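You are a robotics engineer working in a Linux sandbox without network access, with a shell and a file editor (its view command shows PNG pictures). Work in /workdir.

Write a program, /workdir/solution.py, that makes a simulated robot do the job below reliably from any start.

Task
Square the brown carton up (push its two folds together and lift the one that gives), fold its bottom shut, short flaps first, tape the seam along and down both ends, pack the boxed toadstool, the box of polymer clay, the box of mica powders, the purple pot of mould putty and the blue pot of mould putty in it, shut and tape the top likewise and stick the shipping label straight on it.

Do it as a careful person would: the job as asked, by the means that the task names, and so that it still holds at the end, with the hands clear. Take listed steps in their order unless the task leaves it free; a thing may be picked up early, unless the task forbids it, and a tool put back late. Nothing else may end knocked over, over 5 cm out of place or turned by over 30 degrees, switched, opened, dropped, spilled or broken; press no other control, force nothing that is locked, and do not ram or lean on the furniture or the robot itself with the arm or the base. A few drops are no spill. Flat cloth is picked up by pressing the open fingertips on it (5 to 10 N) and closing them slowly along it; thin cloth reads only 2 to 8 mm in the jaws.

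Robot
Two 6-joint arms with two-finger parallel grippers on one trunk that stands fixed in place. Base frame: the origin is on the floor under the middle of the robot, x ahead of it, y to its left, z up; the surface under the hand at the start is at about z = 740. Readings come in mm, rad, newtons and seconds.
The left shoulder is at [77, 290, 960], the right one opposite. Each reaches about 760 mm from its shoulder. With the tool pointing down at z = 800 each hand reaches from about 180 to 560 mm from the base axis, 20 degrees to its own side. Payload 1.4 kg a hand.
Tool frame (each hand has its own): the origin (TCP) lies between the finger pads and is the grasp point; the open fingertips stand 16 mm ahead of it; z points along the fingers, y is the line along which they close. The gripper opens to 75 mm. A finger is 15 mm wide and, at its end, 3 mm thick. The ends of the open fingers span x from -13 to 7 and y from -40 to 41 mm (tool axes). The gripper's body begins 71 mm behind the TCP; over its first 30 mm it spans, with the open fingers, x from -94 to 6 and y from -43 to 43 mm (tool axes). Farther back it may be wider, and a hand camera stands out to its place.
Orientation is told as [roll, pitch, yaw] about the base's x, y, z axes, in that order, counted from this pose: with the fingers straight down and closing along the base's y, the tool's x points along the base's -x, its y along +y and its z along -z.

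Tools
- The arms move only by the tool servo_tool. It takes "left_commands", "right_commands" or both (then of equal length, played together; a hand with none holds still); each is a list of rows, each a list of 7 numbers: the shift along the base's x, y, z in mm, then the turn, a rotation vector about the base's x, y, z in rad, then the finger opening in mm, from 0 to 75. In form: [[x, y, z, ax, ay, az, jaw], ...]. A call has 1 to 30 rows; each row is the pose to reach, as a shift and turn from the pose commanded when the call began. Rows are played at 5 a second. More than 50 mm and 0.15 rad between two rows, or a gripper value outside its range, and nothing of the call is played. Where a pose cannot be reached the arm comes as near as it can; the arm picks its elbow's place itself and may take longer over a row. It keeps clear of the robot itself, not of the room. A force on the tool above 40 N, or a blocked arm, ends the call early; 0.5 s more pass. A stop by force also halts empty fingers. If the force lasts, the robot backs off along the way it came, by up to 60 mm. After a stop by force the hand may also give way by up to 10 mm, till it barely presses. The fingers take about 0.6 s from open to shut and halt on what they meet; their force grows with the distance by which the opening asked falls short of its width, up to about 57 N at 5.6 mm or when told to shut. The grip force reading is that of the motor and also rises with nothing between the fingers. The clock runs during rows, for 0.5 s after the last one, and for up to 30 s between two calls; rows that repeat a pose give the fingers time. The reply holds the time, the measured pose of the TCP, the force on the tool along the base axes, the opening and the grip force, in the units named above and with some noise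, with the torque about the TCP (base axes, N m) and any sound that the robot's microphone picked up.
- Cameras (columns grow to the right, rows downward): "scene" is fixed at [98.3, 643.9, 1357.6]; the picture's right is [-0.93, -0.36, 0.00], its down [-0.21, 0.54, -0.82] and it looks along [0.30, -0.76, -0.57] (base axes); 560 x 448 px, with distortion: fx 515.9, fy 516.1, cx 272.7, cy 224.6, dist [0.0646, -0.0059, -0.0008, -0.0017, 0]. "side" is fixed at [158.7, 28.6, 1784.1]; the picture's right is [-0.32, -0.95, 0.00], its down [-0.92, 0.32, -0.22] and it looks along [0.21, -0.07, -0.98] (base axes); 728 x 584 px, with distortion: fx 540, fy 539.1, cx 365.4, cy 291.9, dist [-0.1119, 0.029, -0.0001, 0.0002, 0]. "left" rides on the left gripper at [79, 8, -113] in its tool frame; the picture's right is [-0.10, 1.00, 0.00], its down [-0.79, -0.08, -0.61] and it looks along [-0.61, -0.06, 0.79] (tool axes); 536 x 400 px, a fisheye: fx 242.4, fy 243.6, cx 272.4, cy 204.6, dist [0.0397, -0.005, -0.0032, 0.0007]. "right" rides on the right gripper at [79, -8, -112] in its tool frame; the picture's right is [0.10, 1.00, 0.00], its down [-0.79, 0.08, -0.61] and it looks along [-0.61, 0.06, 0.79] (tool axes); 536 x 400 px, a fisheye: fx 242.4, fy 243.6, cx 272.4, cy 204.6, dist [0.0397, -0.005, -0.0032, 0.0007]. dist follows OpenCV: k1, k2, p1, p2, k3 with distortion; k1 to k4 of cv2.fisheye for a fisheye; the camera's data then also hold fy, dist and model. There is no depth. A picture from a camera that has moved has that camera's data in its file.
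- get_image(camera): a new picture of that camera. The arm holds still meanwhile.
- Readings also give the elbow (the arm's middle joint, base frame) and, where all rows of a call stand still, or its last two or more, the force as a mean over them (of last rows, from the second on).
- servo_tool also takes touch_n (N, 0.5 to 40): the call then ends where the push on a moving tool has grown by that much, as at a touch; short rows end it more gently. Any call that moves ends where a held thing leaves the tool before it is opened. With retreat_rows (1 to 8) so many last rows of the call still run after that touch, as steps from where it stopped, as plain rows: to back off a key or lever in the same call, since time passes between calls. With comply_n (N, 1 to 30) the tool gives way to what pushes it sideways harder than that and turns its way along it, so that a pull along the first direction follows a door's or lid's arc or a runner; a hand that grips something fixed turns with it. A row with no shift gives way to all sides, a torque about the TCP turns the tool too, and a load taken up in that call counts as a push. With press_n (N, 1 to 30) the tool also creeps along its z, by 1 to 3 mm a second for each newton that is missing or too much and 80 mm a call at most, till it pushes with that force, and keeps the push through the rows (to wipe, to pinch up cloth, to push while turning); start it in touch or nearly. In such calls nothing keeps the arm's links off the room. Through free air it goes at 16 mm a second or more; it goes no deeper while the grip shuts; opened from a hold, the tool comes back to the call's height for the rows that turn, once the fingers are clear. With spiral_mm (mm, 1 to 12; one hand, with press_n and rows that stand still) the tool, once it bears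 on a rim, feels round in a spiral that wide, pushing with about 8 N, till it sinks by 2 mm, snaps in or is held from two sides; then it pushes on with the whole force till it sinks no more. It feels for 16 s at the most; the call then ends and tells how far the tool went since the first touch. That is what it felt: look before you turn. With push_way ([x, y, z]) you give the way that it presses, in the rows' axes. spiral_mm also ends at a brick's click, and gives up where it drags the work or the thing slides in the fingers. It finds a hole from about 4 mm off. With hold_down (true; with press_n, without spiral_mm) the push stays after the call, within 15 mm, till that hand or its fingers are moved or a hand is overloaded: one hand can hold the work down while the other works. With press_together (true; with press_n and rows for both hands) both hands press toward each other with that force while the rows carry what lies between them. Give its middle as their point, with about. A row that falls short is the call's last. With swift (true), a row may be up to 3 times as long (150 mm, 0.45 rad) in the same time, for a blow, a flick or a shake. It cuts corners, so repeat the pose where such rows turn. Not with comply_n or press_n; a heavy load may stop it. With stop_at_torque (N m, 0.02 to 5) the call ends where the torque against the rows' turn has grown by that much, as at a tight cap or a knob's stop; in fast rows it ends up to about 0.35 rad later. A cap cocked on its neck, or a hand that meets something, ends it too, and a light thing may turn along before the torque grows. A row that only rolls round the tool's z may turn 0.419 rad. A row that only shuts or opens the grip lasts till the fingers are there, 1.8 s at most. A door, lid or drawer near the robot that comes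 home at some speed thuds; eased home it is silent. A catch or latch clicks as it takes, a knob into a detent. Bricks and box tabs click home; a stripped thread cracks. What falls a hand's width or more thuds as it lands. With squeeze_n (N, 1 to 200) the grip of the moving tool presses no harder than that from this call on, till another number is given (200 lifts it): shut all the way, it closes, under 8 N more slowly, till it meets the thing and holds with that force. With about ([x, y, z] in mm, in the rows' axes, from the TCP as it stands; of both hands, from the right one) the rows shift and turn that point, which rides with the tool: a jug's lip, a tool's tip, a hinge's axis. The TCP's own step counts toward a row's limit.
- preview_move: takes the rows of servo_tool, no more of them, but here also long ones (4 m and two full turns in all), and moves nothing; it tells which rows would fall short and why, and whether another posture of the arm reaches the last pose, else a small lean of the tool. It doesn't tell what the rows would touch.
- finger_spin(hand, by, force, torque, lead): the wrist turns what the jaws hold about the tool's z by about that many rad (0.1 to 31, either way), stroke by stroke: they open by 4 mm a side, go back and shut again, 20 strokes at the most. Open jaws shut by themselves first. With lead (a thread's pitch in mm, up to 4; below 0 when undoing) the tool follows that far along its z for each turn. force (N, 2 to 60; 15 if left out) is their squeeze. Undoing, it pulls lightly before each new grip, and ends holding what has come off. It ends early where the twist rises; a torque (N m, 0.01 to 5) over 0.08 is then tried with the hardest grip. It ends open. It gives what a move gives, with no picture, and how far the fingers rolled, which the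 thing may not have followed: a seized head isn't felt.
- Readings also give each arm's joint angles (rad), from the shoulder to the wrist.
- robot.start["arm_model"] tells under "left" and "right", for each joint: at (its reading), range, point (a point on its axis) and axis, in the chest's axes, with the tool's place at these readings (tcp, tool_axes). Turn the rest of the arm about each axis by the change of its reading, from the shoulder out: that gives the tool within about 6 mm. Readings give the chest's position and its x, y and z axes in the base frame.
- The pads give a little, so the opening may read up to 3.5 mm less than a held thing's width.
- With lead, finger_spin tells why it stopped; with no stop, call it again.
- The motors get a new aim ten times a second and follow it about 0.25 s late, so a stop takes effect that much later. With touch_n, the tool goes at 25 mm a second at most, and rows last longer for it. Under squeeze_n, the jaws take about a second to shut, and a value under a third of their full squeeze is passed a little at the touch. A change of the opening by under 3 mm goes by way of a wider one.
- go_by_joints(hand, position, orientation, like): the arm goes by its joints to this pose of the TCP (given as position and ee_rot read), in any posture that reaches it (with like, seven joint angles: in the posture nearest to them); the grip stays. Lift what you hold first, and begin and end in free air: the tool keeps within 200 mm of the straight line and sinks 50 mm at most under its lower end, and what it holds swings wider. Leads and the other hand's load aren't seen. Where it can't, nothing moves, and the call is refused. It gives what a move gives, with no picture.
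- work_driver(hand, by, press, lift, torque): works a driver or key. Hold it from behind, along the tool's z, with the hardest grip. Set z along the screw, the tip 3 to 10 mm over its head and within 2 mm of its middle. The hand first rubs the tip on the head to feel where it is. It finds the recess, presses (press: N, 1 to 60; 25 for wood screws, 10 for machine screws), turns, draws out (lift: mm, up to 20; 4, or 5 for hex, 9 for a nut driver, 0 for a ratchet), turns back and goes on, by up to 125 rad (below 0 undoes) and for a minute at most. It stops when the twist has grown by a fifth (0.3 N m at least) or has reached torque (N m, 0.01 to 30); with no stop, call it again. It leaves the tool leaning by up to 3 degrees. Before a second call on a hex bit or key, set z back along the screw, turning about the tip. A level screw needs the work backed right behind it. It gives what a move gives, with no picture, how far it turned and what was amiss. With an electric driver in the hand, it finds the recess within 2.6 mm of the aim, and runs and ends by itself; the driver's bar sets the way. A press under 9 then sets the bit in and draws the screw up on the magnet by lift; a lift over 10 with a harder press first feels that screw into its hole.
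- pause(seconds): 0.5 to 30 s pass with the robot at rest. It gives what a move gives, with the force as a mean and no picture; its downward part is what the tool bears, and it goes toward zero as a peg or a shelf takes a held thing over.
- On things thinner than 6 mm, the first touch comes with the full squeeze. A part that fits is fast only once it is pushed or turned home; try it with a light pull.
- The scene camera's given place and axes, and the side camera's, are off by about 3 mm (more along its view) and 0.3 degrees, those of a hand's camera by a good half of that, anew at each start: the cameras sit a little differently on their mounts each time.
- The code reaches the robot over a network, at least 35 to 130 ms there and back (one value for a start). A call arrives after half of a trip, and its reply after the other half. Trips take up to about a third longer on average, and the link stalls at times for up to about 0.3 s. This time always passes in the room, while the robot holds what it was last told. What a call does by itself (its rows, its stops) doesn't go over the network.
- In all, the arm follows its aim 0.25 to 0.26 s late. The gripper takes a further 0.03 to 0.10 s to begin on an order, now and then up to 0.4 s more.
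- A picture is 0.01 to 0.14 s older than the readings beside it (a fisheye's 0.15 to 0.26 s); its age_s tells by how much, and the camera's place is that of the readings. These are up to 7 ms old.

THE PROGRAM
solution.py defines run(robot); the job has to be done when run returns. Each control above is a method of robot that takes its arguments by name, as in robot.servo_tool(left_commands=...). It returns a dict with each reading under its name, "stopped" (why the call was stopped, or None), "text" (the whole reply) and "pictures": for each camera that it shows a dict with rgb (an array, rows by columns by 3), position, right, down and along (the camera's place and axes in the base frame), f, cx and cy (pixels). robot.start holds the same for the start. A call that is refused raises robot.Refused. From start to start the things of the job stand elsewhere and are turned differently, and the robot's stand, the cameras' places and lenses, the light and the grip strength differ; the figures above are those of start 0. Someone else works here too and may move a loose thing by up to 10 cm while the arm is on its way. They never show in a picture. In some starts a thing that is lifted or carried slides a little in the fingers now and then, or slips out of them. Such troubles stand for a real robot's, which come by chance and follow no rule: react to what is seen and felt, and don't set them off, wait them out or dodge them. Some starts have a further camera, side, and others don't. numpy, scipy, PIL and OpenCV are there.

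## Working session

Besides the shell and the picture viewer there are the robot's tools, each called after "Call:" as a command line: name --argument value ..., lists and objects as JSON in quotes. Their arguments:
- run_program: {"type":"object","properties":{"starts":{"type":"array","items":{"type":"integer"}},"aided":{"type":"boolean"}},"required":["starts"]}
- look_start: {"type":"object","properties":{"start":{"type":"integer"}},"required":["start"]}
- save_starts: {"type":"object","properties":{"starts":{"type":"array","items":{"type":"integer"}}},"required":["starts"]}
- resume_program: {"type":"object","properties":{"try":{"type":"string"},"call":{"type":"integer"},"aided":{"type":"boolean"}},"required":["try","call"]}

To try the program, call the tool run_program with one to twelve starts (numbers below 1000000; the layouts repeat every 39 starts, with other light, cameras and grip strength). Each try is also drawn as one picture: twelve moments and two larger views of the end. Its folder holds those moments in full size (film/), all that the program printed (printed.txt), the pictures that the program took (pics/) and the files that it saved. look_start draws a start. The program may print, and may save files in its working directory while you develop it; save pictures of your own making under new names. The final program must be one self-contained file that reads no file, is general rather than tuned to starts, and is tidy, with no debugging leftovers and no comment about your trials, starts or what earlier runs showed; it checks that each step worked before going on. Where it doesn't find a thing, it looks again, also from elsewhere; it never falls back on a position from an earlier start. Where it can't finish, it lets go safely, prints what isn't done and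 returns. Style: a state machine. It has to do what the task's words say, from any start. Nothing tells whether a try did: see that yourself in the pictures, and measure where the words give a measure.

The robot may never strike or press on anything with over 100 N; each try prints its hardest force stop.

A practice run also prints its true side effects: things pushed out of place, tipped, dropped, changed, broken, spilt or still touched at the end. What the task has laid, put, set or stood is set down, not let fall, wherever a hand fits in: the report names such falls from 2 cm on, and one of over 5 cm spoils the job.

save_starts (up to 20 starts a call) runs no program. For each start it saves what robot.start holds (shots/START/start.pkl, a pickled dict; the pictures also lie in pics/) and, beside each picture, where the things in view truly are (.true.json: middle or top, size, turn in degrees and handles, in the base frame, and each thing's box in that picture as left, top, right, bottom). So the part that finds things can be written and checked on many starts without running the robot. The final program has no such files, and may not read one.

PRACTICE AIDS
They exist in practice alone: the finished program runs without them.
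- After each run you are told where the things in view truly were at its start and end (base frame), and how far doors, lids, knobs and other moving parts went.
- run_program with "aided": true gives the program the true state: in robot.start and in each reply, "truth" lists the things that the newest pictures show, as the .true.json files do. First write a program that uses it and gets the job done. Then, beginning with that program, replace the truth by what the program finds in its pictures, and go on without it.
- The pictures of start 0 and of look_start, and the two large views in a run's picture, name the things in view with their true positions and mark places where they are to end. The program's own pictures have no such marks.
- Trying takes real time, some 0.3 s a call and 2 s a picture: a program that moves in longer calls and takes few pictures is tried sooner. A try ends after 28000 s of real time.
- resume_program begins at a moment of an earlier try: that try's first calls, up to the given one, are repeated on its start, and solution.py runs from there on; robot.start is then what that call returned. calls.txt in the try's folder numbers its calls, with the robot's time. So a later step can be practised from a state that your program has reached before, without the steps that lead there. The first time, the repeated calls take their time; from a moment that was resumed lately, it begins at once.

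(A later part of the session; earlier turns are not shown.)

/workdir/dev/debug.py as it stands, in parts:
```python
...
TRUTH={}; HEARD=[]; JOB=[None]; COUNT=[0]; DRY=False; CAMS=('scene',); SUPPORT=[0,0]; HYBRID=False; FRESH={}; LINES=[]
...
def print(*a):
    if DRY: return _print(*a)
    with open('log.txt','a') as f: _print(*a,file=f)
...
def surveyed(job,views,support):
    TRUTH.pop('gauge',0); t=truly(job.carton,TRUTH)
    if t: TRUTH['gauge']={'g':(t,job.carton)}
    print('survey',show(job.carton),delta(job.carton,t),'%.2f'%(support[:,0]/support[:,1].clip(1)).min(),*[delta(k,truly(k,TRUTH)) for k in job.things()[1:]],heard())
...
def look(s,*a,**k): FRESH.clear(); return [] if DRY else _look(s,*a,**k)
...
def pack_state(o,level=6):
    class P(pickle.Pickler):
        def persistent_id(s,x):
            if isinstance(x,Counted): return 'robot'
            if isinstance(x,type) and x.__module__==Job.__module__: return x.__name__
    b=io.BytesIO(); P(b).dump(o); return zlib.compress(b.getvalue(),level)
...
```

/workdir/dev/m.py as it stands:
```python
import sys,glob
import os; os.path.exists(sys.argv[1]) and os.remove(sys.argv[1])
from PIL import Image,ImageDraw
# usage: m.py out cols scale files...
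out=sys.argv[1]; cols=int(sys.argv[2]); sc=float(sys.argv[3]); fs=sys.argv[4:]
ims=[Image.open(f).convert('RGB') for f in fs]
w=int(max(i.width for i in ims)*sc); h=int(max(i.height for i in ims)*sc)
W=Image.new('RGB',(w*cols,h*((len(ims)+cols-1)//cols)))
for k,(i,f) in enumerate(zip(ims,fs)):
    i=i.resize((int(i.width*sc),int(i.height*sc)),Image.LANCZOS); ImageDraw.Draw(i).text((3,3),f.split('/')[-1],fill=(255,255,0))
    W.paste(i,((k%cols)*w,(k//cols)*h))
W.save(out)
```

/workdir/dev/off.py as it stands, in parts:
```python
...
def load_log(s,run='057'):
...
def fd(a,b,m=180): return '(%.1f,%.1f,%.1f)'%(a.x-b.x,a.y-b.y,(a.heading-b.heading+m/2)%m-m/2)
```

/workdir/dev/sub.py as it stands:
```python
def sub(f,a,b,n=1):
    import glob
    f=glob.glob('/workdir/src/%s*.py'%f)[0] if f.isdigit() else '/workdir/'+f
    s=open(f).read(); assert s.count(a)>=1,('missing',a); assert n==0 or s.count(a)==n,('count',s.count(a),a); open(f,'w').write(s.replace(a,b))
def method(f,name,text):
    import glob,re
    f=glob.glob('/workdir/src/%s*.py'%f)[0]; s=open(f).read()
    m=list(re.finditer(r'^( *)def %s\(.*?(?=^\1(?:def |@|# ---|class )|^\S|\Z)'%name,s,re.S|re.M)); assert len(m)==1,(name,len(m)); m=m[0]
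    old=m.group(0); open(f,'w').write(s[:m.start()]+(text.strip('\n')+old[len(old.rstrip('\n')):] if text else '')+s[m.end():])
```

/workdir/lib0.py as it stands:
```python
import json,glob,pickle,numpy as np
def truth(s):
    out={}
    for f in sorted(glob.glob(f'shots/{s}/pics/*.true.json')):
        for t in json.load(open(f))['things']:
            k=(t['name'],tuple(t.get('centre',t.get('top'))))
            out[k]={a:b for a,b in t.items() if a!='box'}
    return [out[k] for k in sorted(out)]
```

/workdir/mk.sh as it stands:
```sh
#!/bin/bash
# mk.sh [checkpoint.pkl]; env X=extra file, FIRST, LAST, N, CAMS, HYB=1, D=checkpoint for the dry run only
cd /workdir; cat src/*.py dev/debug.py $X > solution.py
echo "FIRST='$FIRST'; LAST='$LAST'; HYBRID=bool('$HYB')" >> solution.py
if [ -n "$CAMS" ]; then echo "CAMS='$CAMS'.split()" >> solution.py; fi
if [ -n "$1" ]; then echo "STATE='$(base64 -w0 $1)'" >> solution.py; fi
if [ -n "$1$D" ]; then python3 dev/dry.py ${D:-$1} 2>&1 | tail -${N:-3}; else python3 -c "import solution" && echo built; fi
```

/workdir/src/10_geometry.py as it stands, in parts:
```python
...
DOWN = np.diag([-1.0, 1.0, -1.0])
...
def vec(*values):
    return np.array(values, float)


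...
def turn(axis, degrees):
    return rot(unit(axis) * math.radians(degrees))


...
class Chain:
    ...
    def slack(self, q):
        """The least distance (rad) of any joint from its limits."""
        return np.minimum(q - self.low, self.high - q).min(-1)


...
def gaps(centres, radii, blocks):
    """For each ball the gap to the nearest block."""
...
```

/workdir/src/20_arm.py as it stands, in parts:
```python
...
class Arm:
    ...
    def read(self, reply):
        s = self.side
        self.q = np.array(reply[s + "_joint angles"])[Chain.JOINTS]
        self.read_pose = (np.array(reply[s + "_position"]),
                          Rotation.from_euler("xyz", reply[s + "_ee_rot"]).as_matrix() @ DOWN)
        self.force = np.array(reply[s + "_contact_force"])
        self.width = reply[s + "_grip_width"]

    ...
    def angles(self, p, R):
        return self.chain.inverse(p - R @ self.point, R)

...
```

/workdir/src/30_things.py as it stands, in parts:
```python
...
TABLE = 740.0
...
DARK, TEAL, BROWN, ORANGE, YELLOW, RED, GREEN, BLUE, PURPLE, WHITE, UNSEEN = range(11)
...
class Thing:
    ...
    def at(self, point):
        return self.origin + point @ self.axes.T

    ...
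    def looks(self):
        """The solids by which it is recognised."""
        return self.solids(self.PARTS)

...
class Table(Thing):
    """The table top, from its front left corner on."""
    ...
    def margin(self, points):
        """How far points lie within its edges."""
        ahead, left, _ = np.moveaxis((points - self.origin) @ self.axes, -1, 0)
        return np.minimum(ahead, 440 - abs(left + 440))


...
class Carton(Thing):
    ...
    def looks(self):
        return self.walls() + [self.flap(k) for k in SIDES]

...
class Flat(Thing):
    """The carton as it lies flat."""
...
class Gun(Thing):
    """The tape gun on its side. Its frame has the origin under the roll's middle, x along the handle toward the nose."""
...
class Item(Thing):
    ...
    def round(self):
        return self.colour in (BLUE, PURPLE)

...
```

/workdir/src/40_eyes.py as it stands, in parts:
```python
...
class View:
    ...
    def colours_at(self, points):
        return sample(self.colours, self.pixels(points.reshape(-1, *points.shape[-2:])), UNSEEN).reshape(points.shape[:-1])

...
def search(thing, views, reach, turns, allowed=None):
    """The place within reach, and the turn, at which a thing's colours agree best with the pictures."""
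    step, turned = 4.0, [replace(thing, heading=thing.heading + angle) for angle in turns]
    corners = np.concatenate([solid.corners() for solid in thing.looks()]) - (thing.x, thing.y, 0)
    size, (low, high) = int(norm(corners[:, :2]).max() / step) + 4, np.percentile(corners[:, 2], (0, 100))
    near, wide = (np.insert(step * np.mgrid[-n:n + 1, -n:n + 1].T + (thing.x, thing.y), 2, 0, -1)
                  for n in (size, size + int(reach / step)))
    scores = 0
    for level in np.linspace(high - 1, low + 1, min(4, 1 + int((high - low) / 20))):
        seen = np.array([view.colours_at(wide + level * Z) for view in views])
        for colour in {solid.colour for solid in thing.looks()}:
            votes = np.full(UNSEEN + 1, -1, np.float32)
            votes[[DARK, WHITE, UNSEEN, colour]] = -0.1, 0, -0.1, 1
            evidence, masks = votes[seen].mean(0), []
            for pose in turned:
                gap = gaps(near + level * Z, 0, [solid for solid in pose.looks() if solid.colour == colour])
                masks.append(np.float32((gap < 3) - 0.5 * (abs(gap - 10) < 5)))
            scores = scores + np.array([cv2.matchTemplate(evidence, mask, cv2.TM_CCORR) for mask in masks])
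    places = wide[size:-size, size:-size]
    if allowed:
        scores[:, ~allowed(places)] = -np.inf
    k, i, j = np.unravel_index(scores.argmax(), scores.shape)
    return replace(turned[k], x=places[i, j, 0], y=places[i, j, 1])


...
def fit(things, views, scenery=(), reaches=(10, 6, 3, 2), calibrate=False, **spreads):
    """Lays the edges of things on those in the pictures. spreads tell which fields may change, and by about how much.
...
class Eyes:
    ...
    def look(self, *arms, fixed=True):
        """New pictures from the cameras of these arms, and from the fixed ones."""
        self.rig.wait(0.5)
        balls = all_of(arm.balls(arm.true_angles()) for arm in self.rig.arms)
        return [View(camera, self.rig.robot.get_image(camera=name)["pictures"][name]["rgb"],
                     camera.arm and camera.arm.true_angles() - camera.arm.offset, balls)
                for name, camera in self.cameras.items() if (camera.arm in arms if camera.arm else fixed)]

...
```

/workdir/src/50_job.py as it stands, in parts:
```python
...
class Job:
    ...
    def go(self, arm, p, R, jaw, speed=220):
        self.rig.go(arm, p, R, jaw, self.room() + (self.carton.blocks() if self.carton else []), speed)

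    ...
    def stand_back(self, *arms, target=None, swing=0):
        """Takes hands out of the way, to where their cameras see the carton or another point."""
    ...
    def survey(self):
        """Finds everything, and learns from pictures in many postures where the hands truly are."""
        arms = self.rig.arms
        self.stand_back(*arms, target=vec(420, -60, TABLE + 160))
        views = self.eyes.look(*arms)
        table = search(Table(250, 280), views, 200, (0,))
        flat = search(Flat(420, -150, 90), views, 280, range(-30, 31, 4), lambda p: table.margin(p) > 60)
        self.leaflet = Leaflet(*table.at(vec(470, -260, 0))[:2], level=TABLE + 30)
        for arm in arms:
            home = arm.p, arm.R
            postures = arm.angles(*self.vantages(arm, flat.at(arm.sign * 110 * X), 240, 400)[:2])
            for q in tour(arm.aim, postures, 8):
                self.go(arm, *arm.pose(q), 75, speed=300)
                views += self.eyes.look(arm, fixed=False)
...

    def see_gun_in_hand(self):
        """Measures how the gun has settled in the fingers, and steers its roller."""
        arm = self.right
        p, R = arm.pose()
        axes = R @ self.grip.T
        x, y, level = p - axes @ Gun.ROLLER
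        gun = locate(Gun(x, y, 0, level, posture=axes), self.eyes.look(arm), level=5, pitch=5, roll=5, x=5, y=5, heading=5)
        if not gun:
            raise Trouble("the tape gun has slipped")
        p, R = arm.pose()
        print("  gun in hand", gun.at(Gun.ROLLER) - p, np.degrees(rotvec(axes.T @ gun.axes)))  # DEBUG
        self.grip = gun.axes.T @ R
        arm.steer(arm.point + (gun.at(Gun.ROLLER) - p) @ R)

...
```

Call:
run_program --starts '[0,1,2,6,15,17]' --aided true

```text
start 0: the program crashed; ended at 105 s after 66 calls; force stops 0; side effects: none; picture: runs/058_start0/film.png
truly, at the start (base frame, mm): brown carton middle [304.0, -113.0, 742.0], turned -85.0 degrees; boxed toadstool middle [444.0, 34.0, 761.0], turned -29.0 degrees; brown carton inside top [260.0, -116.0, 818.0], turned -85.0 degrees; box of polymer clay middle [561.0, 48.0, 757.0], turned -9.0 degrees; box of mica powders middle [473.0, 170.0, 756.0], turned 106.0 degrees; pot of mould putty middle [385.0, 164.0, 761.0], turned 79.0 degrees; pot of mould putty middle [298.0, 50.0, 761.0], turned 152.0 degrees; shipping label middle [606.0, -346.0, 815.0], turned -109.0 degrees; brown carton back wall middle [316.0, -262.0, 751.0], turned to 178.0 degrees (shut 90.0, open 0.0); brown carton back top flap middle [405.0, -255.0, 751.0], turned to 0.0 degrees (shut 90.0, open 0.0); brown carton front top flap middle [393.0, -106.0, 742.0], turned to 0.0 degrees (shut 90.0, open 0.0); brown carton left wall middle [302.0, -83.0, 748.0], turned to 2.0 degrees (shut 90.0, open 0.0); brown carton back bottom flap middle [228.0, -269.0, 751.0], turned to 0.0 degrees (shut 90.0, open 0.0); brown carton left top flap middle [386.0, -76.0, 748.0], turned to 0.0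 degrees (shut 90.0, open 0.0); brown carton front bottom flap middle [216.0, -120.0, 742.0], turned to 0.0 degrees (shut 90.0, open 0.0); brown carton left bottom flap middle [217.0, -90.0, 748.0], turned to 0.0 degrees (shut 90.0, open 0.0)
truly, at the end (base frame, mm): brown carton middle [304.0, -113.0, 742.0], turned -85.0 degrees; boxed toadstool middle [444.0, 34.0, 761.0], turned -29.0 degrees; brown carton inside top [260.0, -116.0, 818.0], turned -85.0 degrees; box of polymer clay middle [561.0, 48.0, 757.0], turned -9.0 degrees; box of mica powders middle [473.0, 170.0, 756.0], turned 106.0 degrees; pot of mould putty middle [385.0, 164.0, 761.0], turned 79.0 degrees; pot of mould putty middle [298.0, 50.0, 761.0], turned 152.0 degrees; shipping label middle [606.0, -346.0, 815.0], turned -109.0 degrees; brown carton back wall middle [316.0, -262.0, 751.0], turned to 178.0 degrees (shut 90.0, open 0.0); brown carton back bottom flap middle [228.0, -269.0, 751.0], turned to 0.0 degrees (shut 90.0, open 0.0); brown carton back top flap middle [405.0, -255.0, 751.0], turned to 0.0 degrees (shut 90.0, open 0.0); brown carton left wall middle [302.0, -83.0, 748.0], turned to 2.0 degrees (shut 90.0, open 0.0); brown carton front bottom flap middle [216.0, -120.0, 742.0], turned to 0.0 degrees (shut 90.0, open 0.0); brown carton left bottom flap middle [217.0, -90.0, 748.0], turned to 0.0 degrees (shut 90.0, open 0.0); brown carton front top flap middle [393.0, -106.0, 742.0], turned to 0.0 degrees (shut 90.0, open 0.0); brown carton left top flap middle [386.0, -76.0, 748.0], turned to 0.0 degrees (shut 90.0, open 0.0)
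truly, parts that move: brown carton back wall turns from 90 (shut) to 0 (open) degrees: 178 at the start, 178 to 178 on the way, 178 at the end; brown carton back top flap turns from 90 (shut) to 0 (open) degrees: 0 at the start, 0 to 0 on the way, 0 at the end; brown carton front top flap turns from 90 (shut) to 0 (open) degrees: 0 at the start, 0 to 0 on the way, 0 at the end; brown carton left wall turns from 90 (shut) to 0 (open) degrees: 2 at the start, 2 to 2 on the way, 2 at the end; brown carton back bottom flap turns from 90 (shut) to 0 (open) degrees: 0 at the start, 0 to 0 on the way, 0 at the end; brown carton left top flap turns from 90 (shut) to 0 (open) degrees: 0 at the start, 0 to 0 on the way, 0 at the end; brown carton front bottom flap turns from 90 (shut) to 0 (open) degrees: 0 at the start, 0 to 0 on the way, 0 at the end; brown carton left bottom flap turns from 90 (shut) to 0 (open) degrees: 0 at the start, 0 to 0 on the way, 0 at the end
Traceback (most recent call last):
  File "solution.py", line 1673, in run
    try: state=state()
               ~~~~~^^
  File "solution.py", line 1361, in ready_gun
    place = next(p for p in places if arm.slack(arm.angles(p.at(Gun.GRIP), p.axes @ TAPING_GRIP)) > 0.1)
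StopIteration

start 1: the program ran to its end; ended at 148 s after 90 calls; force stops 0; side effects: none; picture: runs/058_start1/film.png
truly, at the start (base frame, mm): brown carton middle [505.0, 35.0, 742.0], turned -90.0 degrees; boxed toadstool middle [611.0, 346.0, 761.0], turned 155.0 degrees; brown carton inside top [460.0, 35.0, 818.0], turned -90.0 degrees; box of polymer clay middle [553.0, 222.0, 757.0], turned -32.0 degrees; box of mica powders middle [638.0, 186.0, 756.0], turned -100.0 degrees; pot of mould putty middle [460.0, 227.0, 761.0], turned 107.0 degrees; pot of mould putty middle [417.0, 336.0, 761.0], turned 16.0 degrees; shipping label middle [675.0, -285.0, 815.0], turned -90.0 degrees; brown carton left bottom flap middle [420.0, 65.0, 748.0], turned to 0.0 degrees (shut 90.0, open 0.0); red tape gun middle [469.0, -378.0, 769.0], turned 6.0 degrees; brown carton front bottom flap middle [416.0, 35.0, 742.0], turned to 0.0 degrees (shut 90.0, open 0.0); brown carton left wall middle [505.0, 65.0, 748.0], turned to 2.0 degrees (shut 90.0, open 0.0); brown carton left top flap middle [590.0, 65.0, 748.0], turned to 0.0 degrees (shut 90.0, open 0.0); brown carton right bottom flap middle [420.0, -145.0, 744.0], turned to -0.0 degrees (shut 90.0, open 0.0); brown carton front top flap middle [594.0, 35.0, 742.0], turned to 0.0 degrees (shut 90.0, open 0.0); brown carton back bottom flap middle [416.0, -115.0, 751.0], turned to 0.0 degrees (shut 90.0, open 0.0)
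truly, at the end (base frame, mm): brown carton middle [505.0, 35.0, 742.0], turned -90.0 degrees; boxed toadstool middle [611.0, 346.0, 761.0], turned 155.0 degrees; brown carton inside top [460.0, 35.0, 818.0], turned -90.0 degrees; box of polymer clay middle [553.0, 222.0, 757.0], turned -32.0 degrees; box of mica powders middle [638.0, 186.0, 756.0], turned -100.0 degrees; pot of mould putty middle [460.0, 227.0, 761.0], turned 107.0 degrees; pot of mould putty middle [417.0, 336.0, 761.0], turned 16.0 degrees; shipping label middle [675.0, -285.0, 815.0], turned -90.0 degrees; red tape gun middle [485.0, -426.0, 769.0], turned 44.0 degrees; brown carton left bottom flap middle [420.0, 65.0, 748.0], turned to 0.0 degrees (shut 90.0, open 0.0); brown carton left wall middle [505.0, 65.0, 748.0], turned to 2.0 degrees (shut 90.0, open 0.0); brown carton front bottom flap middle [416.0, 35.0, 742.0], turned to 0.0 degrees (shut 90.0, open 0.0); brown carton right bottom flap middle [420.0, -145.0, 744.0], turned to -0.0 degrees (shut 90.0, open 0.0); brown carton right wall middle [505.0, -145.0, 744.0], turned to 2.0 degrees (shut 90.0, open 0.0); brown carton back bottom flap middle [416.0, -115.0, 751.0], turned to 0.0 degrees (shut 90.0, open 0.0); brown carton left top flap middle [590.0, 65.0, 748.0], turned to 0.0 degrees (shut 90.0, open 0.0)
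truly, parts that move: brown carton left bottom flap turns from 90 (shut) to 0 (open) degrees: 0 at the start, 0 to 0 on the way, 0 at the end; brown carton front bottom flap turns from 90 (shut) to 0 (open) degrees: 0 at the start, 0 to 0 on the way, 0 at the end; brown carton left wall turns from 90 (shut) to 0 (open) degrees: 2 at the start, 2 to 2 on the way, 2 at the end; brown carton left top flap turns from 90 (shut) to 0 (open) degrees: 0 at the start, 0 to 0 on the way, 0 at the end; brown carton right bottom flap turns from 90 (shut) to 0 (open) degrees: -0 at the start, -0 to -0 on the way, -0 at the end; brown carton front top flap turns from 90 (shut) to 0 (open) degrees: 0 at the start, 0 to 0 on the way, 0 at the end; brown carton back bottom flap turns from 90 (shut) to 0 (open) degrees: 0 at the start, 0 to 0 on the way, 0 at the end; brown carton back wall turns from 90 (shut) to 0 (open) degrees: 178 at the start, 178 to 178 on the way, 178 at the end

start 2: the program ran to its end; ended at 137 s after 89 calls; force stops 0; side effects: none; picture: runs/058_start2/film.png
truly, at the start (base frame, mm): brown carton middle [453.0, -98.0, 742.0], turned -82.0 degrees; boxed toadstool middle [638.0, -21.0, 761.0], turned -34.0 degrees; brown carton inside top [409.0, -104.0, 818.0], turned -82.0 degrees; box of polymer clay middle [551.0, 150.0, 757.0], turned -157.0 degrees; box of mica powders middle [658.0, 172.0, 756.0], turned -167.0 degrees; pot of mould putty middle [450.0, 161.0, 761.0], turned 159.0 degrees; pot of mould putty middle [406.0, 258.0, 761.0], turned -162.0 degrees; shipping label middle [788.0, -309.0, 815.0], turned -59.0 degrees; brown carton front bottom flap middle [365.0, -111.0, 742.0], turned to 0.0 degrees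 (shut 90.0, open 0.0); brown carton back bottom flap middle [386.0, -259.0, 751.0], turned to 0.0 degrees (shut 90.0, open 0.0); brown carton left bottom flap middle [364.0, -80.0, 748.0], turned to 0.0 degrees (shut 90.0, open 0.0); brown carton back wall middle [474.0, -246.0, 751.0], turned to 178.0 degrees (shut 90.0, open 0.0); brown carton left wall middle [448.0, -68.0, 748.0], turned to 2.0 degrees (shut 90.0, open 0.0); brown carton front top flap middle [541.0, -85.0, 742.0], turned to 0.0 degrees (shut 90.0, open 0.0); brown carton left top flap middle [532.0, -56.0, 748.0], turned to 0.0 degrees (shut 90.0, open 0.0); brown carton back top flap middle [562.0, -234.0, 751.0], turned to 0.0 degrees (shut 90.0, open 0.0)
truly, at the end (base frame, mm): brown carton middle [453.0, -98.0, 742.0], turned -82.0 degrees; boxed toadstool middle [638.0, -21.0, 761.0], turned -34.0 degrees; brown carton inside top [409.0, -104.0, 818.0], turned -82.0 degrees; box of polymer clay middle [551.0, 150.0, 757.0], turned -157.0 degrees; box of mica powders middle [658.0, 172.0, 756.0], turned -167.0 degrees; pot of mould putty middle [450.0, 161.0, 761.0], turned 159.0 degrees; pot of mould putty middle [406.0, 258.0, 761.0], turned -162.0 degrees; shipping label middle [788.0, -309.0, 815.0], turned -59.0 degrees; brown carton right bottom flap middle [395.0, -288.0, 744.0], turned to -0.0 degrees (shut 90.0, open 0.0); brown carton back bottom flap middle [386.0, -259.0, 751.0], turned to 0.0 degrees (shut 90.0, open 0.0); brown carton right wall middle [479.0, -276.0, 744.0], turned to 2.0 degrees (shut 90.0, open 0.0); brown carton back wall middle [474.0, -246.0, 751.0], turned to 178.0 degrees (shut 90.0, open 0.0); brown carton left wall middle [448.0, -68.0, 748.0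], turned to 2.0 degrees (shut 90.0, open 0.0); brown carton left bottom flap middle [364.0, -80.0, 748.0], turned to 0.0 degrees (shut 90.0, open 0.0); brown carton left top flap middle [532.0, -56.0, 748.0], turned to 0.0 degrees (shut 90.0, open 0.0); brown carton front bottom flap middle [365.0, -111.0, 742.0], turned to 0.0 degrees (shut 90.0, open 0.0)
truly, parts that move: brown carton front bottom flap turns from 90 (shut) to 0 (open) degrees: 0 at the start, 0 to 0 on the way, 0 at the end; brown carton back bottom flap turns from 90 (shut) to 0 (open) degrees: 0 at the start, 0 to 0 on the way, 0 at the end; brown carton left bottom flap turns from 90 (shut) to 0 (open) degrees: 0 at the start, 0 to 0 on the way, 0 at the end; brown carton back wall turns from 90 (shut) to 0 (open) degrees: 178 at the start, 178 to 178 on the way, 178 at the end; brown carton left wall turns from 90 (shut) to 0 (open) degrees: 2 at the start, 2 to 2 on the way, 2 at the end; brown carton front top flap turns from 90 (shut) to 0 (open) degrees: 0 at the start, 0 to 0 on the way, 0 at the end; brown carton left top flap turns from 90 (shut) to 0 (open) degrees: 0 at the start, 0 to 0 on the way, 0 at the end; brown carton back top flap turns from 90 (shut) to 0 (open) degrees: 0 at the start, 0 to 0 on the way, 0 at the end

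start 6: the program ran to its end; ended at 123 s after 74 calls; force stops 0; side effects: none; picture: runs/058_start6/film.png
truly, at the start (base frame, mm): brown carton middle [353.0, -194.0, 742.0], turned -80.0 degrees; boxed toadstool middle [392.0, 20.0, 761.0], turned 4.0 degrees; brown carton inside top [309.0, -202.0, 818.0], turned -80.0 degrees; box of polymer clay middle [399.0, 141.0, 757.0], turned 68.0 degrees; box of mica powders middle [488.0, -4.0, 756.0], turned 62.0 degrees; pot of mould putty middle [269.0, 30.0, 761.0], turned -147.0 degrees; pot of mould putty middle [270.0, 128.0, 761.0], turned 116.0 degrees; shipping label middle [707.0, -439.0, 815.0], turned -128.0 degrees; brown carton left wall middle [347.0, -165.0, 748.0], turned to 2.0 degrees (shut 90.0, open 0.0); brown carton left bottom flap middle [264.0, -180.0, 748.0], turned to 0.0 degrees (shut 90.0, open 0.0); brown carton front bottom flap middle [265.0, -210.0, 742.0], turned to 0.0 degrees (shut 90.0, open 0.0); brown carton left top flap middle [431.0, -150.0, 748.0], turned to 0.0 degrees (shut 90.0, open 0.0); brown carton front top flap middle [440.0, -179.0, 742.0], turned to 0.0 degrees (shut 90.0, open 0.0); brown carton back wall middle [379.0, -342.0, 751.0], turned to 178.0 degrees (shut 90.0, open 0.0); brown carton back bottom flap middle [292.0, -358.0, 751.0], turned to 0.0 degrees (shut 90.0, open 0.0); brown carton right wall middle [385.0, -372.0, 744.0], turned to 2.0 degrees (shut 90.0, open 0.0)
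truly, at the end (base frame, mm): brown carton middle [353.0, -194.0, 742.0], turned -80.0 degrees; boxed toadstool middle [392.0, 20.0, 761.0], turned 4.0 degrees; brown carton inside top [309.0, -202.0, 818.0], turned -80.0 degrees; box of polymer clay middle [399.0, 141.0, 757.0], turned 68.0 degrees; box of mica powders middle [488.0, -4.0, 756.0], turned 62.0 degrees; pot of mould putty middle [269.0, 30.0, 761.0], turned -147.0 degrees; pot of mould putty middle [270.0, 128.0, 761.0], turned 116.0 degrees; shipping label middle [707.0, -439.0, 815.0], turned -128.0 degrees; red tape gun middle [456.0, -553.0, 769.0], turned 15.0 degrees; brown carton right wall middle [385.0, -372.0, 744.0], turned to 2.0 degrees (shut 90.0, open 0.0); brown carton right bottom flap middle [301.0, -387.0, 744.0], turned to -0.0 degrees (shut 90.0, open 0.0); brown carton back wall middle [379.0, -342.0, 751.0], turned to 178.0 degrees (shut 90.0, open 0.0); brown carton back bottom flap middle [292.0, -358.0, 751.0], turned to 0.0 degrees (shut 90.0, open 0.0); brown carton back top flap middle [467.0, -326.0, 751.0], turned to 0.0 degrees (shut 90.0, open 0.0); brown carton front bottom flap middle [265.0, -210.0, 742.0], turned to 0.0 degrees (shut 90.0, open 0.0); brown carton front top flap middle [440.0, -179.0, 742.0], turned to 0.0 degrees (shut 90.0, open 0.0)
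truly, parts that move: brown carton left wall turns from 90 (shut) to 0 (open) degrees: 2 at the start, 2 to 2 on the way, 2 at the end; brown carton left bottom flap turns from 90 (shut) to 0 (open) degrees: 0 at the start, 0 to 0 on the way, 0 at the end; brown carton front bottom flap turns from 90 (shut) to 0 (open) degrees: 0 at the start, 0 to 0 on the way, 0 at the end; brown carton left top flap turns from 90 (shut) to 0 (open) degrees: 0 at the start, 0 to 0 on the way, 0 at the end; brown carton front top flap turns from 90 (shut) to 0 (open) degrees: 0 at the start, 0 to 0 on the way, 0 at the end; brown carton back wall turns from 90 (shut) to 0 (open) degrees: 178 at the start, 178 to 178 on the way, 178 at the end; brown carton back bottom flap turns from 90 (shut) to 0 (open) degrees: 0 at the start, 0 to 0 on the way, 0 at the end; brown carton right wall turns from 90 (shut) to 0 (open) degrees: 2 at the start, 2 to 2 on the way, 2 at the end

start 15: the program ran to its end; ended at 149 s after 90 calls; force stops 0; side effects: none; picture: runs/058_start15/film.png
truly, at the start (base frame, mm): brown carton middle [475.0, -181.0, 742.0], turned -71.0 degrees; boxed toadstool middle [504.0, -7.0, 761.0], turned 82.0 degrees; brown carton inside top [432.0, -196.0, 818.0], turned -71.0 degrees; box of polymer clay middle [463.0, 128.0, 757.0], turned -101.0 degrees; box of mica powders middle [607.0, 71.0, 756.0], turned 46.0 degrees; pot of mould putty middle [398.0, -1.0, 761.0], turned 172.0 degrees; pot of mould putty middle [384.0, 81.0, 761.0], turned 177.0 degrees; shipping label middle [703.0, -505.0, 815.0], turned -114.0 degrees; brown carton left bottom flap middle [385.0, -180.0, 748.0], turned to 0.0 degrees (shut 90.0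, open 0.0); brown carton front bottom flap middle [390.0, -210.0, 742.0], turned to 0.0 degrees (shut 90.0, open 0.0); brown carton left wall middle [465.0, -153.0, 748.0], turned to 2.0 degrees (shut 90.0, open 0.0); brown carton back bottom flap middle [439.0, -352.0, 751.0], turned to 0.0 degrees (shut 90.0, open 0.0); brown carton back wall middle [523.0, -323.0, 751.0], turned to 178.0 degrees (shut 90.0, open 0.0); brown carton left top flap middle [545.0, -126.0, 748.0], turned to 0.0 degrees (shut 90.0, open 0.0); brown carton front top flap middle [559.0, -153.0, 742.0], turned to 0.0 degrees (shut 90.0, open 0.0); brown carton back top flap middle [607.0, -295.0, 751.0], turned to 0.0 degrees (shut 90.0, open 0.0)
truly, at the end (base frame, mm): brown carton middle [475.0, -181.0, 742.0], turned -71.0 degrees; boxed toadstool middle [504.0, -7.0, 761.0], turned 82.0 degrees; brown carton inside top [432.0, -196.0, 818.0], turned -71.0 degrees; box of polymer clay middle [463.0, 128.0, 757.0], turned -101.0 degrees; box of mica powders middle [607.0, 71.0, 756.0], turned 46.0 degrees; pot of mould putty middle [398.0, -1.0, 761.0], turned 172.0 degrees; pot of mould putty middle [384.0, 81.0, 761.0], turned 177.0 degrees; shipping label middle [703.0, -505.0, 815.0], turned -114.0 degrees; brown carton back bottom flap middle [439.0, -352.0, 751.0], turned to 0.0 degrees (shut 90.0, open 0.0); brown carton back wall middle [523.0, -323.0, 751.0], turned to 178.0 degrees (shut 90.0, open 0.0); brown carton left wall middle [465.0, -153.0, 748.0], turned to 2.0 degrees (shut 90.0, open 0.0); brown carton left top flap middle [545.0, -126.0, 748.0], turned to 0.0 degrees (shut 90.0, open 0.0); red tape gun middle [464.0, -512.0, 769.0], turned 9.0 degrees; brown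 carton left bottom flap middle [385.0, -180.0, 748.0], turned to 0.0 degrees (shut 90.0, open 0.0); brown carton front top flap middle [559.0, -153.0, 742.0], turned to 0.0 degrees (shut 90.0, open 0.0); brown carton front bottom flap middle [390.0, -210.0, 742.0], turned to 0.0 degrees (shut 90.0, open 0.0)
truly, parts that move: brown carton left bottom flap turns from 90 (shut) to 0 (open) degrees: 0 at the start, 0 to 0 on the way, 0 at the end; brown carton front bottom flap turns from 90 (shut) to 0 (open) degrees: 0 at the start, 0 to 0 on the way, 0 at the end; brown carton left wall turns from 90 (shut) to 0 (open) degrees: 2 at the start, 2 to 2 on the way, 2 at the end; brown carton back bottom flap turns from 90 (shut) to 0 (open) degrees: 0 at the start, 0 to 0 on the way, 0 at the end; brown carton back wall turns from 90 (shut) to 0 (open) degrees: 178 at the start, 178 to 178 on the way, 178 at the end; brown carton left top flap turns from 90 (shut) to 0 (open) degrees: 0 at the start, 0 to 0 on the way, 0 at the end; brown carton front top flap turns from 90 (shut) to 0 (open) degrees: 0 at the start, 0 to 0 on the way, 0 at the end; brown carton back top flap turns from 90 (shut) to 0 (open) degrees: 0 at the start, 0 to 0 on the way, 0 at the end

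start 17: the program ran to its end; ended at 125 s after 75 calls; force stops 0; side effects: none; picture: runs/058_start17/film.png
truly, at the start (base frame, mm): brown carton middle [384.0, -173.0, 742.0], turned -87.0 degrees; boxed toadstool middle [444.0, -9.0, 761.0], turned 9.0 degrees; brown carton inside top [340.0, -176.0, 818.0], turned -87.0 degrees; box of polymer clay middle [433.0, 74.0, 757.0], turned 176.0 degrees; box of mica powders middle [519.0, 118.0, 756.0], turned -94.0 degrees; pot of mould putty middle [275.0, 40.0, 761.0], turned -77.0 degrees; pot of mould putty middle [306.0, 150.0, 761.0], turned 179.0 degrees; shipping label middle [611.0, -432.0, 815.0], turned -84.0 degrees; brown carton back bottom flap middle [303.0, -328.0, 751.0], turned to 0.0 degrees (shut 90.0, open 0.0); brown carton front bottom flap middle [296.0, -178.0, 742.0], turned to 0.0 degrees (shut 90.0, open 0.0); brown carton left bottom flap middle [298.0, -148.0, 748.0], turned to 0.0 degrees (shut 90.0, open 0.0); brown carton back wall middle [392.0, -323.0, 751.0], turned to 178.0 degrees (shut 90.0, open 0.0); brown carton right bottom flap middle [309.0, -357.0, 744.0], turned to -0.0 degrees (shut 90.0, open 0.0); brown carton left wall middle [383.0, -143.0, 748.0], turned to 2.0 degrees (shut 90.0, open 0.0); brown carton right wall middle [394.0, -353.0, 744.0], turned to 2.0 degrees (shut 90.0, open 0.0); brown carton back top flap middle [481.0, -318.0, 751.0], turned to 0.0 degrees (shut 90.0, open 0.0)
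truly, at the end (base frame, mm): brown carton middle [384.0, -173.0, 742.0], turned -87.0 degrees; boxed toadstool middle [444.0, -9.0, 761.0], turned 9.0 degrees; brown carton inside top [340.0, -176.0, 818.0], turned -87.0 degrees; box of polymer clay middle [433.0, 74.0, 757.0], turned 176.0 degrees; box of mica powders middle [519.0, 118.0, 756.0], turned -94.0 degrees; pot of mould putty middle [275.0, 40.0, 761.0], turned -77.0 degrees; pot of mould putty middle [306.0, 150.0, 761.0], turned 179.0 degrees; shipping label middle [611.0, -432.0, 815.0], turned -84.0 degrees; red tape gun middle [381.0, -495.0, 769.0], turned 8.0 degrees; brown carton right bottom flap middle [309.0, -357.0, 744.0], turned to -0.0 degrees (shut 90.0, open 0.0); brown carton back bottom flap middle [303.0, -328.0, 751.0], turned to 0.0 degrees (shut 90.0, open 0.0); brown carton back wall middle [392.0, -323.0, 751.0], turned to 178.0 degrees (shut 90.0, open 0.0); brown carton back top flap middle [481.0, -318.0, 751.0], turned to 0.0 degrees (shut 90.0, open 0.0); brown carton front bottom flap middle [296.0, -178.0, 742.0], turned to 0.0 degrees (shut 90.0, open 0.0); brown carton left bottom flap middle [298.0, -148.0, 748.0], turned to 0.0 degrees (shut 90.0, open 0.0); brown carton left wall middle [383.0, -143.0, 748.0], turned to 2.0 degrees (shut 90.0, open 0.0)
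truly, parts that move: brown carton back bottom flap turns from 90 (shut) to 0 (open) degrees: 0 at the start, 0 to 0 on the way, 0 at the end; brown carton front bottom flap turns from 90 (shut) to 0 (open) degrees: 0 at the start, 0 to 0 on the way, 0 at the end; brown carton left bottom flap turns from 90 (shut) to 0 (open) degrees: 0 at the start, 0 to 0 on the way, 0 at the end; brown carton back wall turns from 90 (shut) to 0 (open) degrees: 178 at the start, 178 to 178 on the way, 178 at the end; brown carton right bottom flap turns from 90 (shut) to 0 (open) degrees: -0 at the start, -0 to -0 on the way, -0 at the end; brown carton left wall turns from 90 (shut) to 0 (open) degrees: 2 at the start, 2 to 2 on the way, 2 at the end; brown carton right wall turns from 90 (shut) to 0 (open) degrees: 2 at the start, 2 to 2 on the way, 2 at the end; brown carton back top flap turns from 90 (shut) to 0 (open) degrees: 0 at the start, 0 to 0 on the way, 0 at the end
```

```bash
cd /workdir; tail -n 30 runs/058*/log.txt
```

```text
==> runs/058_start0/log.txt <==
survey (681,42,125) (370,230,31,0) 0.04 (-411,-396,-24,0) (-272,-206,-36,0) (-218,-327,-30,0) (-243,-267,-35,0) (-169,-267,-30,0) (111,-221,-31,0) (111,-221,-31,0) 
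CK 66 ready_gun t=104

==> runs/058_start1/log.txt <==
survey (507,-38,90) (3,2,0,0) 0.85 (-1,0,0,0) (-2,0,-22,0) (1,1,-1,0) (1,1,0,0) (1,0,-1,0) (2,1,0,0) (1,2,0,0) 
CK 67 ready_gun t=109
0 confirm gun (508,-363,6) guess (-2,0,-22,0) err (-1,0,0,0) 135/175 
1 lay_gun gun (508,-391,44) guess (-2,-1,0,0) err (-2,0,0,0) 138/183 
2 find carton (507,-38,90) guess (0,0,0,0) err (0,0,0,0) 343/356 
CK 90 square t=147

==> runs/058_start15/log.txt <==
survey (494,-251,108) (-5,1,0,0) 0.71 (1,2,1,0) (2,1,-48,0) (0,1,0,0) (0,1,0,0) (0,1,0,0) (0,1,0,0) (-1,0,0,0) 
CK 69 ready_gun t=115
0 confirm gun (492,-498,10) guess (2,1,-48,0) err (2,1,-46,0) 81/168 
1 lay_gun gun (492,-496,8) guess (1,-30,19,0) err (0,1,1,0) 181/223 
2 find carton (494,-251,108) guess (0,0,0,0) err (0,-1,0,0) 257/282 
CK 90 square t=148

==> runs/058_start17/log.txt <==
survey (388,-244,92) (1,4,0,0) 0.67 (1,1,0,0) (0,1,-48,0) (1,1,0,0) (0,0,0,0) (0,2,0,0) (-1,1,0,0) (-1,1,0,0) 
CK 69 ready_gun t=112
0 confirm gun (416,-477,7) guess (0,1,-48,0) err NONE 85/198 
TROUBLE the tape gun has moved [('ready_gun', 1362), ('take_gun', 1326), ('confirm', 1126)] 

==> runs/058_start2/log.txt <==
survey (467,-167,98) (4,4,0,0) 0.72 (-1,-1,0,0) (-1,0,-5,0) (2,0,0,0) (2,-1,0,0) (3,0,0,0) (2,0,0,0) (2,3,0,0) 
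CK 68 ready_gun t=108
0 confirm gun (499,-472,0) guess (-1,0,-5,0) err (-1,0,0,0) 157/212 
1 lay_gun gun (501,-500,28) guess (-3,-2,1,0) err (-2,0,0,0) 158/206 
2 find carton (467,-167,98) guess (0,0,0,0) err (0,0,0,0) 294/331 
CK 89 square t=137

==> runs/058_start6/log.txt <==
survey (361,-269,100) (-5,-2,0,0) 0.85 (0,-1,-1,0) (-1,0,-50,0) (2,2,1,0) (1,1,0,0) (2,1,0,0) (1,2,0,0) (2,2,0,0) 
CK 68 ready_gun t=109
0 confirm gun (484,-536,15) guess (-1,0,-50,0) err NONE 71/195 
TROUBLE the tape gun has moved [('ready_gun', 1362), ('take_gun', 1326), ('confirm', 1126)] 
```

```bash
cd /workdir; ls runs/058_start0/pics | head -30 | grep png | tr '\n' ' '; python3 dev/m.py /tmp/m.png 4 0.6 $(ls runs/058_start0/pics/*.png | sed -n 5,8p) $(ls runs/058_start17/pics/*.png | sed -n 5,8p)
```

```text
000_left.png 000_right.png 000_scene.png 000_side.png 007_scene.png 008_right.png 009_left.png 010_side.png 014_left.png 017_left.png 021_left.png 025_left.png 030_left.png 035_left.png 038_left.png 
```

View /tmp/m.png

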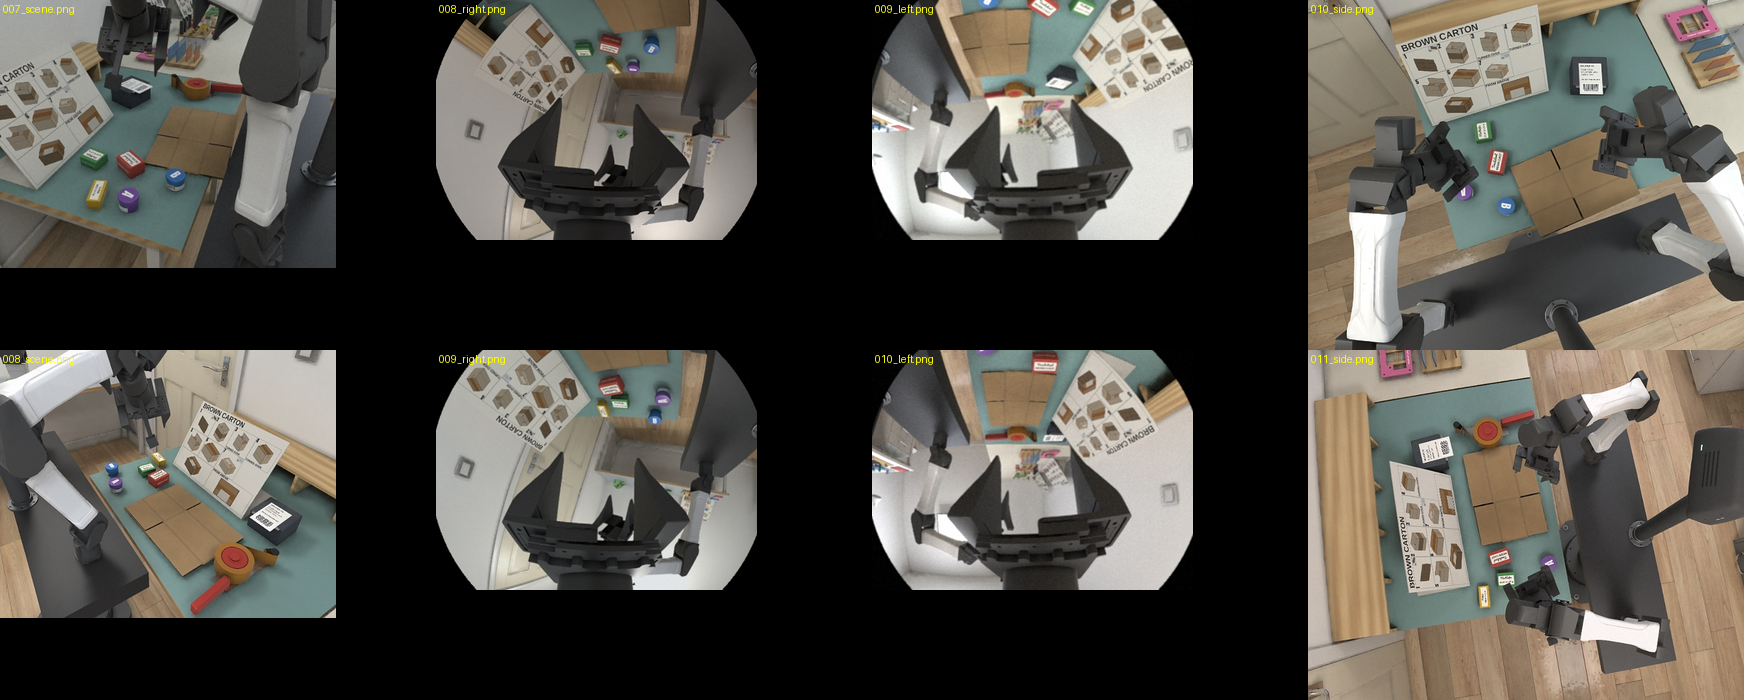

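```bash
cd /workdir; cat > /tmp/t1.py <<'EOF'
exec(open('/workdir/dev/off.py').read())
for s in (0,1,2,7,13,15):
        rig,eyes,V,L=load_log(s); vs=V[:4]
        table=search(Table(250,280),vs,200,(0,))
        flat=search(Flat(420,-150,90),vs,280,range(-30,31,4),lambda p:table.margin(p)>60)
        (table,flat),sup=fit([table,flat],V,reaches=(30,20,12,6,3,2,2),calibrate=True)
        g=search(Gun(420,-400),V,280,range(-60,61,6),lambda p:table.margin(p)>10)
        (g2,),sup=fit([g],V,[table,flat])
        print(s,fd(flat,L['flat']),fd(g,L['gun']),fd(g2,L['gun']),sup.sum(0),[int(v.colours_at(L['gun'].at(vec(-140,-27,40))[None])[0]) for v in V])
EOF
python3 /tmp/t1.py
```

```text
0 (-7.1,1.2,-0.5) (-7.6,1.1,-71.0) (-7.5,2.4,-46.1) [ 463 1230] [5, 10, 10, 10, 5, 10, 10, 10, 10, 5, 5, 10, 5, 10, 5, 5, 5, 5, 5, 10, 10, 5, 5, 5]
1 (3.8,4.1,0.1) (7.1,1.2,-66.0) (2.6,4.3,-42.2) [435 922] [5, 5, 10, 10, 10, 10, 10, 10, 10, 5, 5, 5, 5, 5, 5, 10, 10, 5, 10, 10, 10, 10, 10, 10]
2 (5.7,9.7,0.5) (8.8,8.6,-59.0) (6.0,10.7,-18.4) [557 981] [5, 5, 10, 10, 10, 5, 10, 5, 10, 10, 5, 10, 10, 10, 10, 5, 5, 10, 10, 10, 10, 10, 10, 5]
7 (-6.6,-4.7,-0.3) (-6.9,-8.8,-66.0) (-9.8,-3.5,-48.7) [ 450 1082] [5, 10, 10, 5, 10, 10, 10, 10, 5, 5, 5, 5, 10, 10, 10, 10, 5, 5, 10, 10, 10, 5, 10, 5]
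13 (-4.0,-4.5,0.2) (-1.0,-4.0,-60.0) (-3.5,-5.4,-49.6) [ 529 1232] [5, 5, 10, 10, 10, 10, 10, 10, 10, 10, 5, 10, 5, 5, 10, 10, 5, 5, 10, 5, 5, 5, 10, 10]
15 (-6.3,4.4,-0.2) (-2.6,3.1,-71.0) (-5.9,6.0,-51.9) [ 517 1230] [5, 5, 10, 10, 10, 10, 5, 10, 5, 10, 5, 10, 10, 10, 10, 10, 5, 10, 10, 5, 5, 5, 10, 5]
```

```bash
cd /workdir; cat > /tmp/e.py <<'EOF'
import sys; sys.path.insert(0,'/workdir/dev')
from sub import *
sub('40','''            votes[[DARK, WHITE, UNSEEN, colour]] = -0.1, 0, -0.1, 1
            evidence, masks = votes[seen].mean(0), []
            for pose in turned:
                gap = gaps(near + level * Z, 0, [solid for solid in pose.looks() if solid.colour == colour])
                masks.append(np.float32((gap < 3) - 0.5 * (abs(gap - 10) < 5)))
''','''            votes[[DARK, WHITE, UNSEEN, colour]] = -0.2, -0.1, 0, 1
            evidence, masks = np.float32((votes[seen].sum(0) - 0.3) / ((seen != UNSEEN).sum(0) + 1)), []
            for pose in turned:
                own = np.float32(gaps(near + level * Z, 0, [solid for solid in pose.looks() if solid.colour == colour]) < 3)
                masks.append(own - 0.5 * (cv2.dilate(own, np.ones((7, 7))) - cv2.dilate(own, np.ones((3, 3)))))
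''')
sub('50','''        self.stand_back(*arms, target=vec(420, -60, TABLE + 160))
        views = self.eyes.look(*arms)
''','''        views = []
        for ahead, aside, lean in ((330, 250, 0), (300, 400, 25)):
            for arm in arms:
                self.go(arm, vec(ahead, arm.sign * aside - 60, 1040), turn(Y, -lean) @ DOWN, 75)
            views += self.eyes.look(*arms)
''')
sub('dev/debug.py',"    TRUTH.pop('gauge',0);","    open('survey.pkl','wb').write(pack_state((job,[v.raw for v in views],TRUTH),1))\n    TRUTH.pop('gauge',0);")
sub('40',"""                camera.arm and""","""                camera.arm and""")
EOF
python3 /tmp/e.py; python3 /tmp/t1.py | cut -c1-80; cat >> /tmp/t1.py <<'EOF'
for a in rig.arms:
  for z in (980,1000,1020,1040):
    print(z,[a.slack(a.angles(vec(ahead, a.sign * aside - 60, z), turn(Y, -lean) @ DOWN)).round(2) for ahead, aside, lean in ((330, 250, 0),(330,250,8), (300, 400, 25))])
EOF
sed -i 's/for s in (0,1,2,7,13,15)/for s in (0,)/' /tmp/t1.py; python3 /tmp/t1.py | tail -8
```

```text
0 (-7.6,1.2,-0.5) (-7.6,1.1,1.0) (-7.5,2.4,0.0) [ 885 1150] [5, 10, 10, 10, 5, 1
1 (3.7,3.4,0.1) (7.1,1.2,0.0) (2.7,3.7,0.1) [719 857] [5, 5, 10, 10, 10, 10, 10,
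2 (5.7,9.9,0.5) (8.8,8.6,1.0) (6.2,11.0,0.5) [ 820 1015] [5, 5, 10, 10, 10, 5, 1
7 (-6.4,-4.9,-0.3) (-6.9,-8.8,0.0) (-9.3,-3.7,0.2) [ 733 1008] [5, 10, 10, 5, 10
13 (-4.2,-4.2,0.2) (-1.0,-4.0,0.0) (-3.9,-5.3,-0.5) [ 900 1094] [5, 5, 10, 10, 1
15 (-6.3,4.4,-0.2) (-6.6,7.1,1.0) (-5.6,6.0,-0.1) [ 868 1115] [5, 5, 10, 10, 10,
980 [np.float64(0.06), np.float64(0.2), np.float64(0.22)]
1000 [np.float64(-0.02), np.float64(0.12), np.float64(0.23)]
1020 [np.float64(-0.11), np.float64(0.04), np.float64(0.25)]
1040 [np.float64(-0.2), np.float64(-0.05), np.float64(0.24)]
980 [np.float64(0.08), np.float64(0.21), np.float64(0.44)]
1000 [np.float64(-0.01), np.float64(0.13), np.float64(0.36)]
1020 [np.float64(-0.09), np.float64(0.05), np.float64(0.28)]
1040 [np.float64(-0.18), np.float64(-0.03), np.float64(0.2)]
```

```bash
cd /workdir; sed -i 's/((330, 250, 0), (300, 400, 25))/((330, 250, 8), (300, 400, 28))/; s/arm.sign \* aside - 60, 1040)/arm.sign * aside - 60, 1010)/' src/50_job.py; sed -i 's/^    def see_gun_in_hand(self):/&/' src/50_job.py; N=120 HYB=1 D="runs/058_start1/ck_90.pkl runs/058_start2/ck_89.pkl" ./mk.sh
```

```text
== 058_start1/ck_90.pkl
TROUBLE the left hand cannot reach [508. 234. 908.] [('square', 1182), ('move', 454)] 
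time 29 cpu 0
== 058_start2/ck_89.pkl
CK 105 stand_up t=46
CK 116 fold_short_flap t=76
CK 126 fold_short_flap t=111
CK 137 fold_long_flaps t=150
  tight fold_long_flaps 1284 left 0.16
CK 151 tape t=197
  gun in hand [0. 0. 0.] [0. 0. 0.]
CK 185 turn_over t=292
CK 207 flare_flaps t=344
CK 222 pack t=386
box of polymer clay left 0.61 [551.1 -99.8 782. ] [ 0.6  0.3 -0.7] [ 0.7 -0.3 -0.7]
CK 232 pack t=415
boxed toadstool left 0.33 [ 503.8 -144.7  790. ] [ 0.6 -0.5 -0.6] [ 0.5 -0.6 -0.6]
CK 245 pack t=454
box of mica powders left 0.90 [365.  85. 772.] [ 0.6  0.1 -0.8] [ 0.1 -0.6 -0.8]
CK 259 pack t=485
box of mica powders right 0.55 [429.2 -69.1 780. ] [ 0.3 -0.1 -1. ] [-0.1  0.1 -1. ]
CK 275 pack t=530
purple pot of mould putty right 0.70 [450.9  -7.8 790. ] [ 0.7 -0.  -0.7] [-0.2  0.7 -0.7]
TROUBLE the right arm finds no free way [('pack', 1545), ('go', 1037), ('go', 465), ('route', 413)] 
time 544 cpu 24
```

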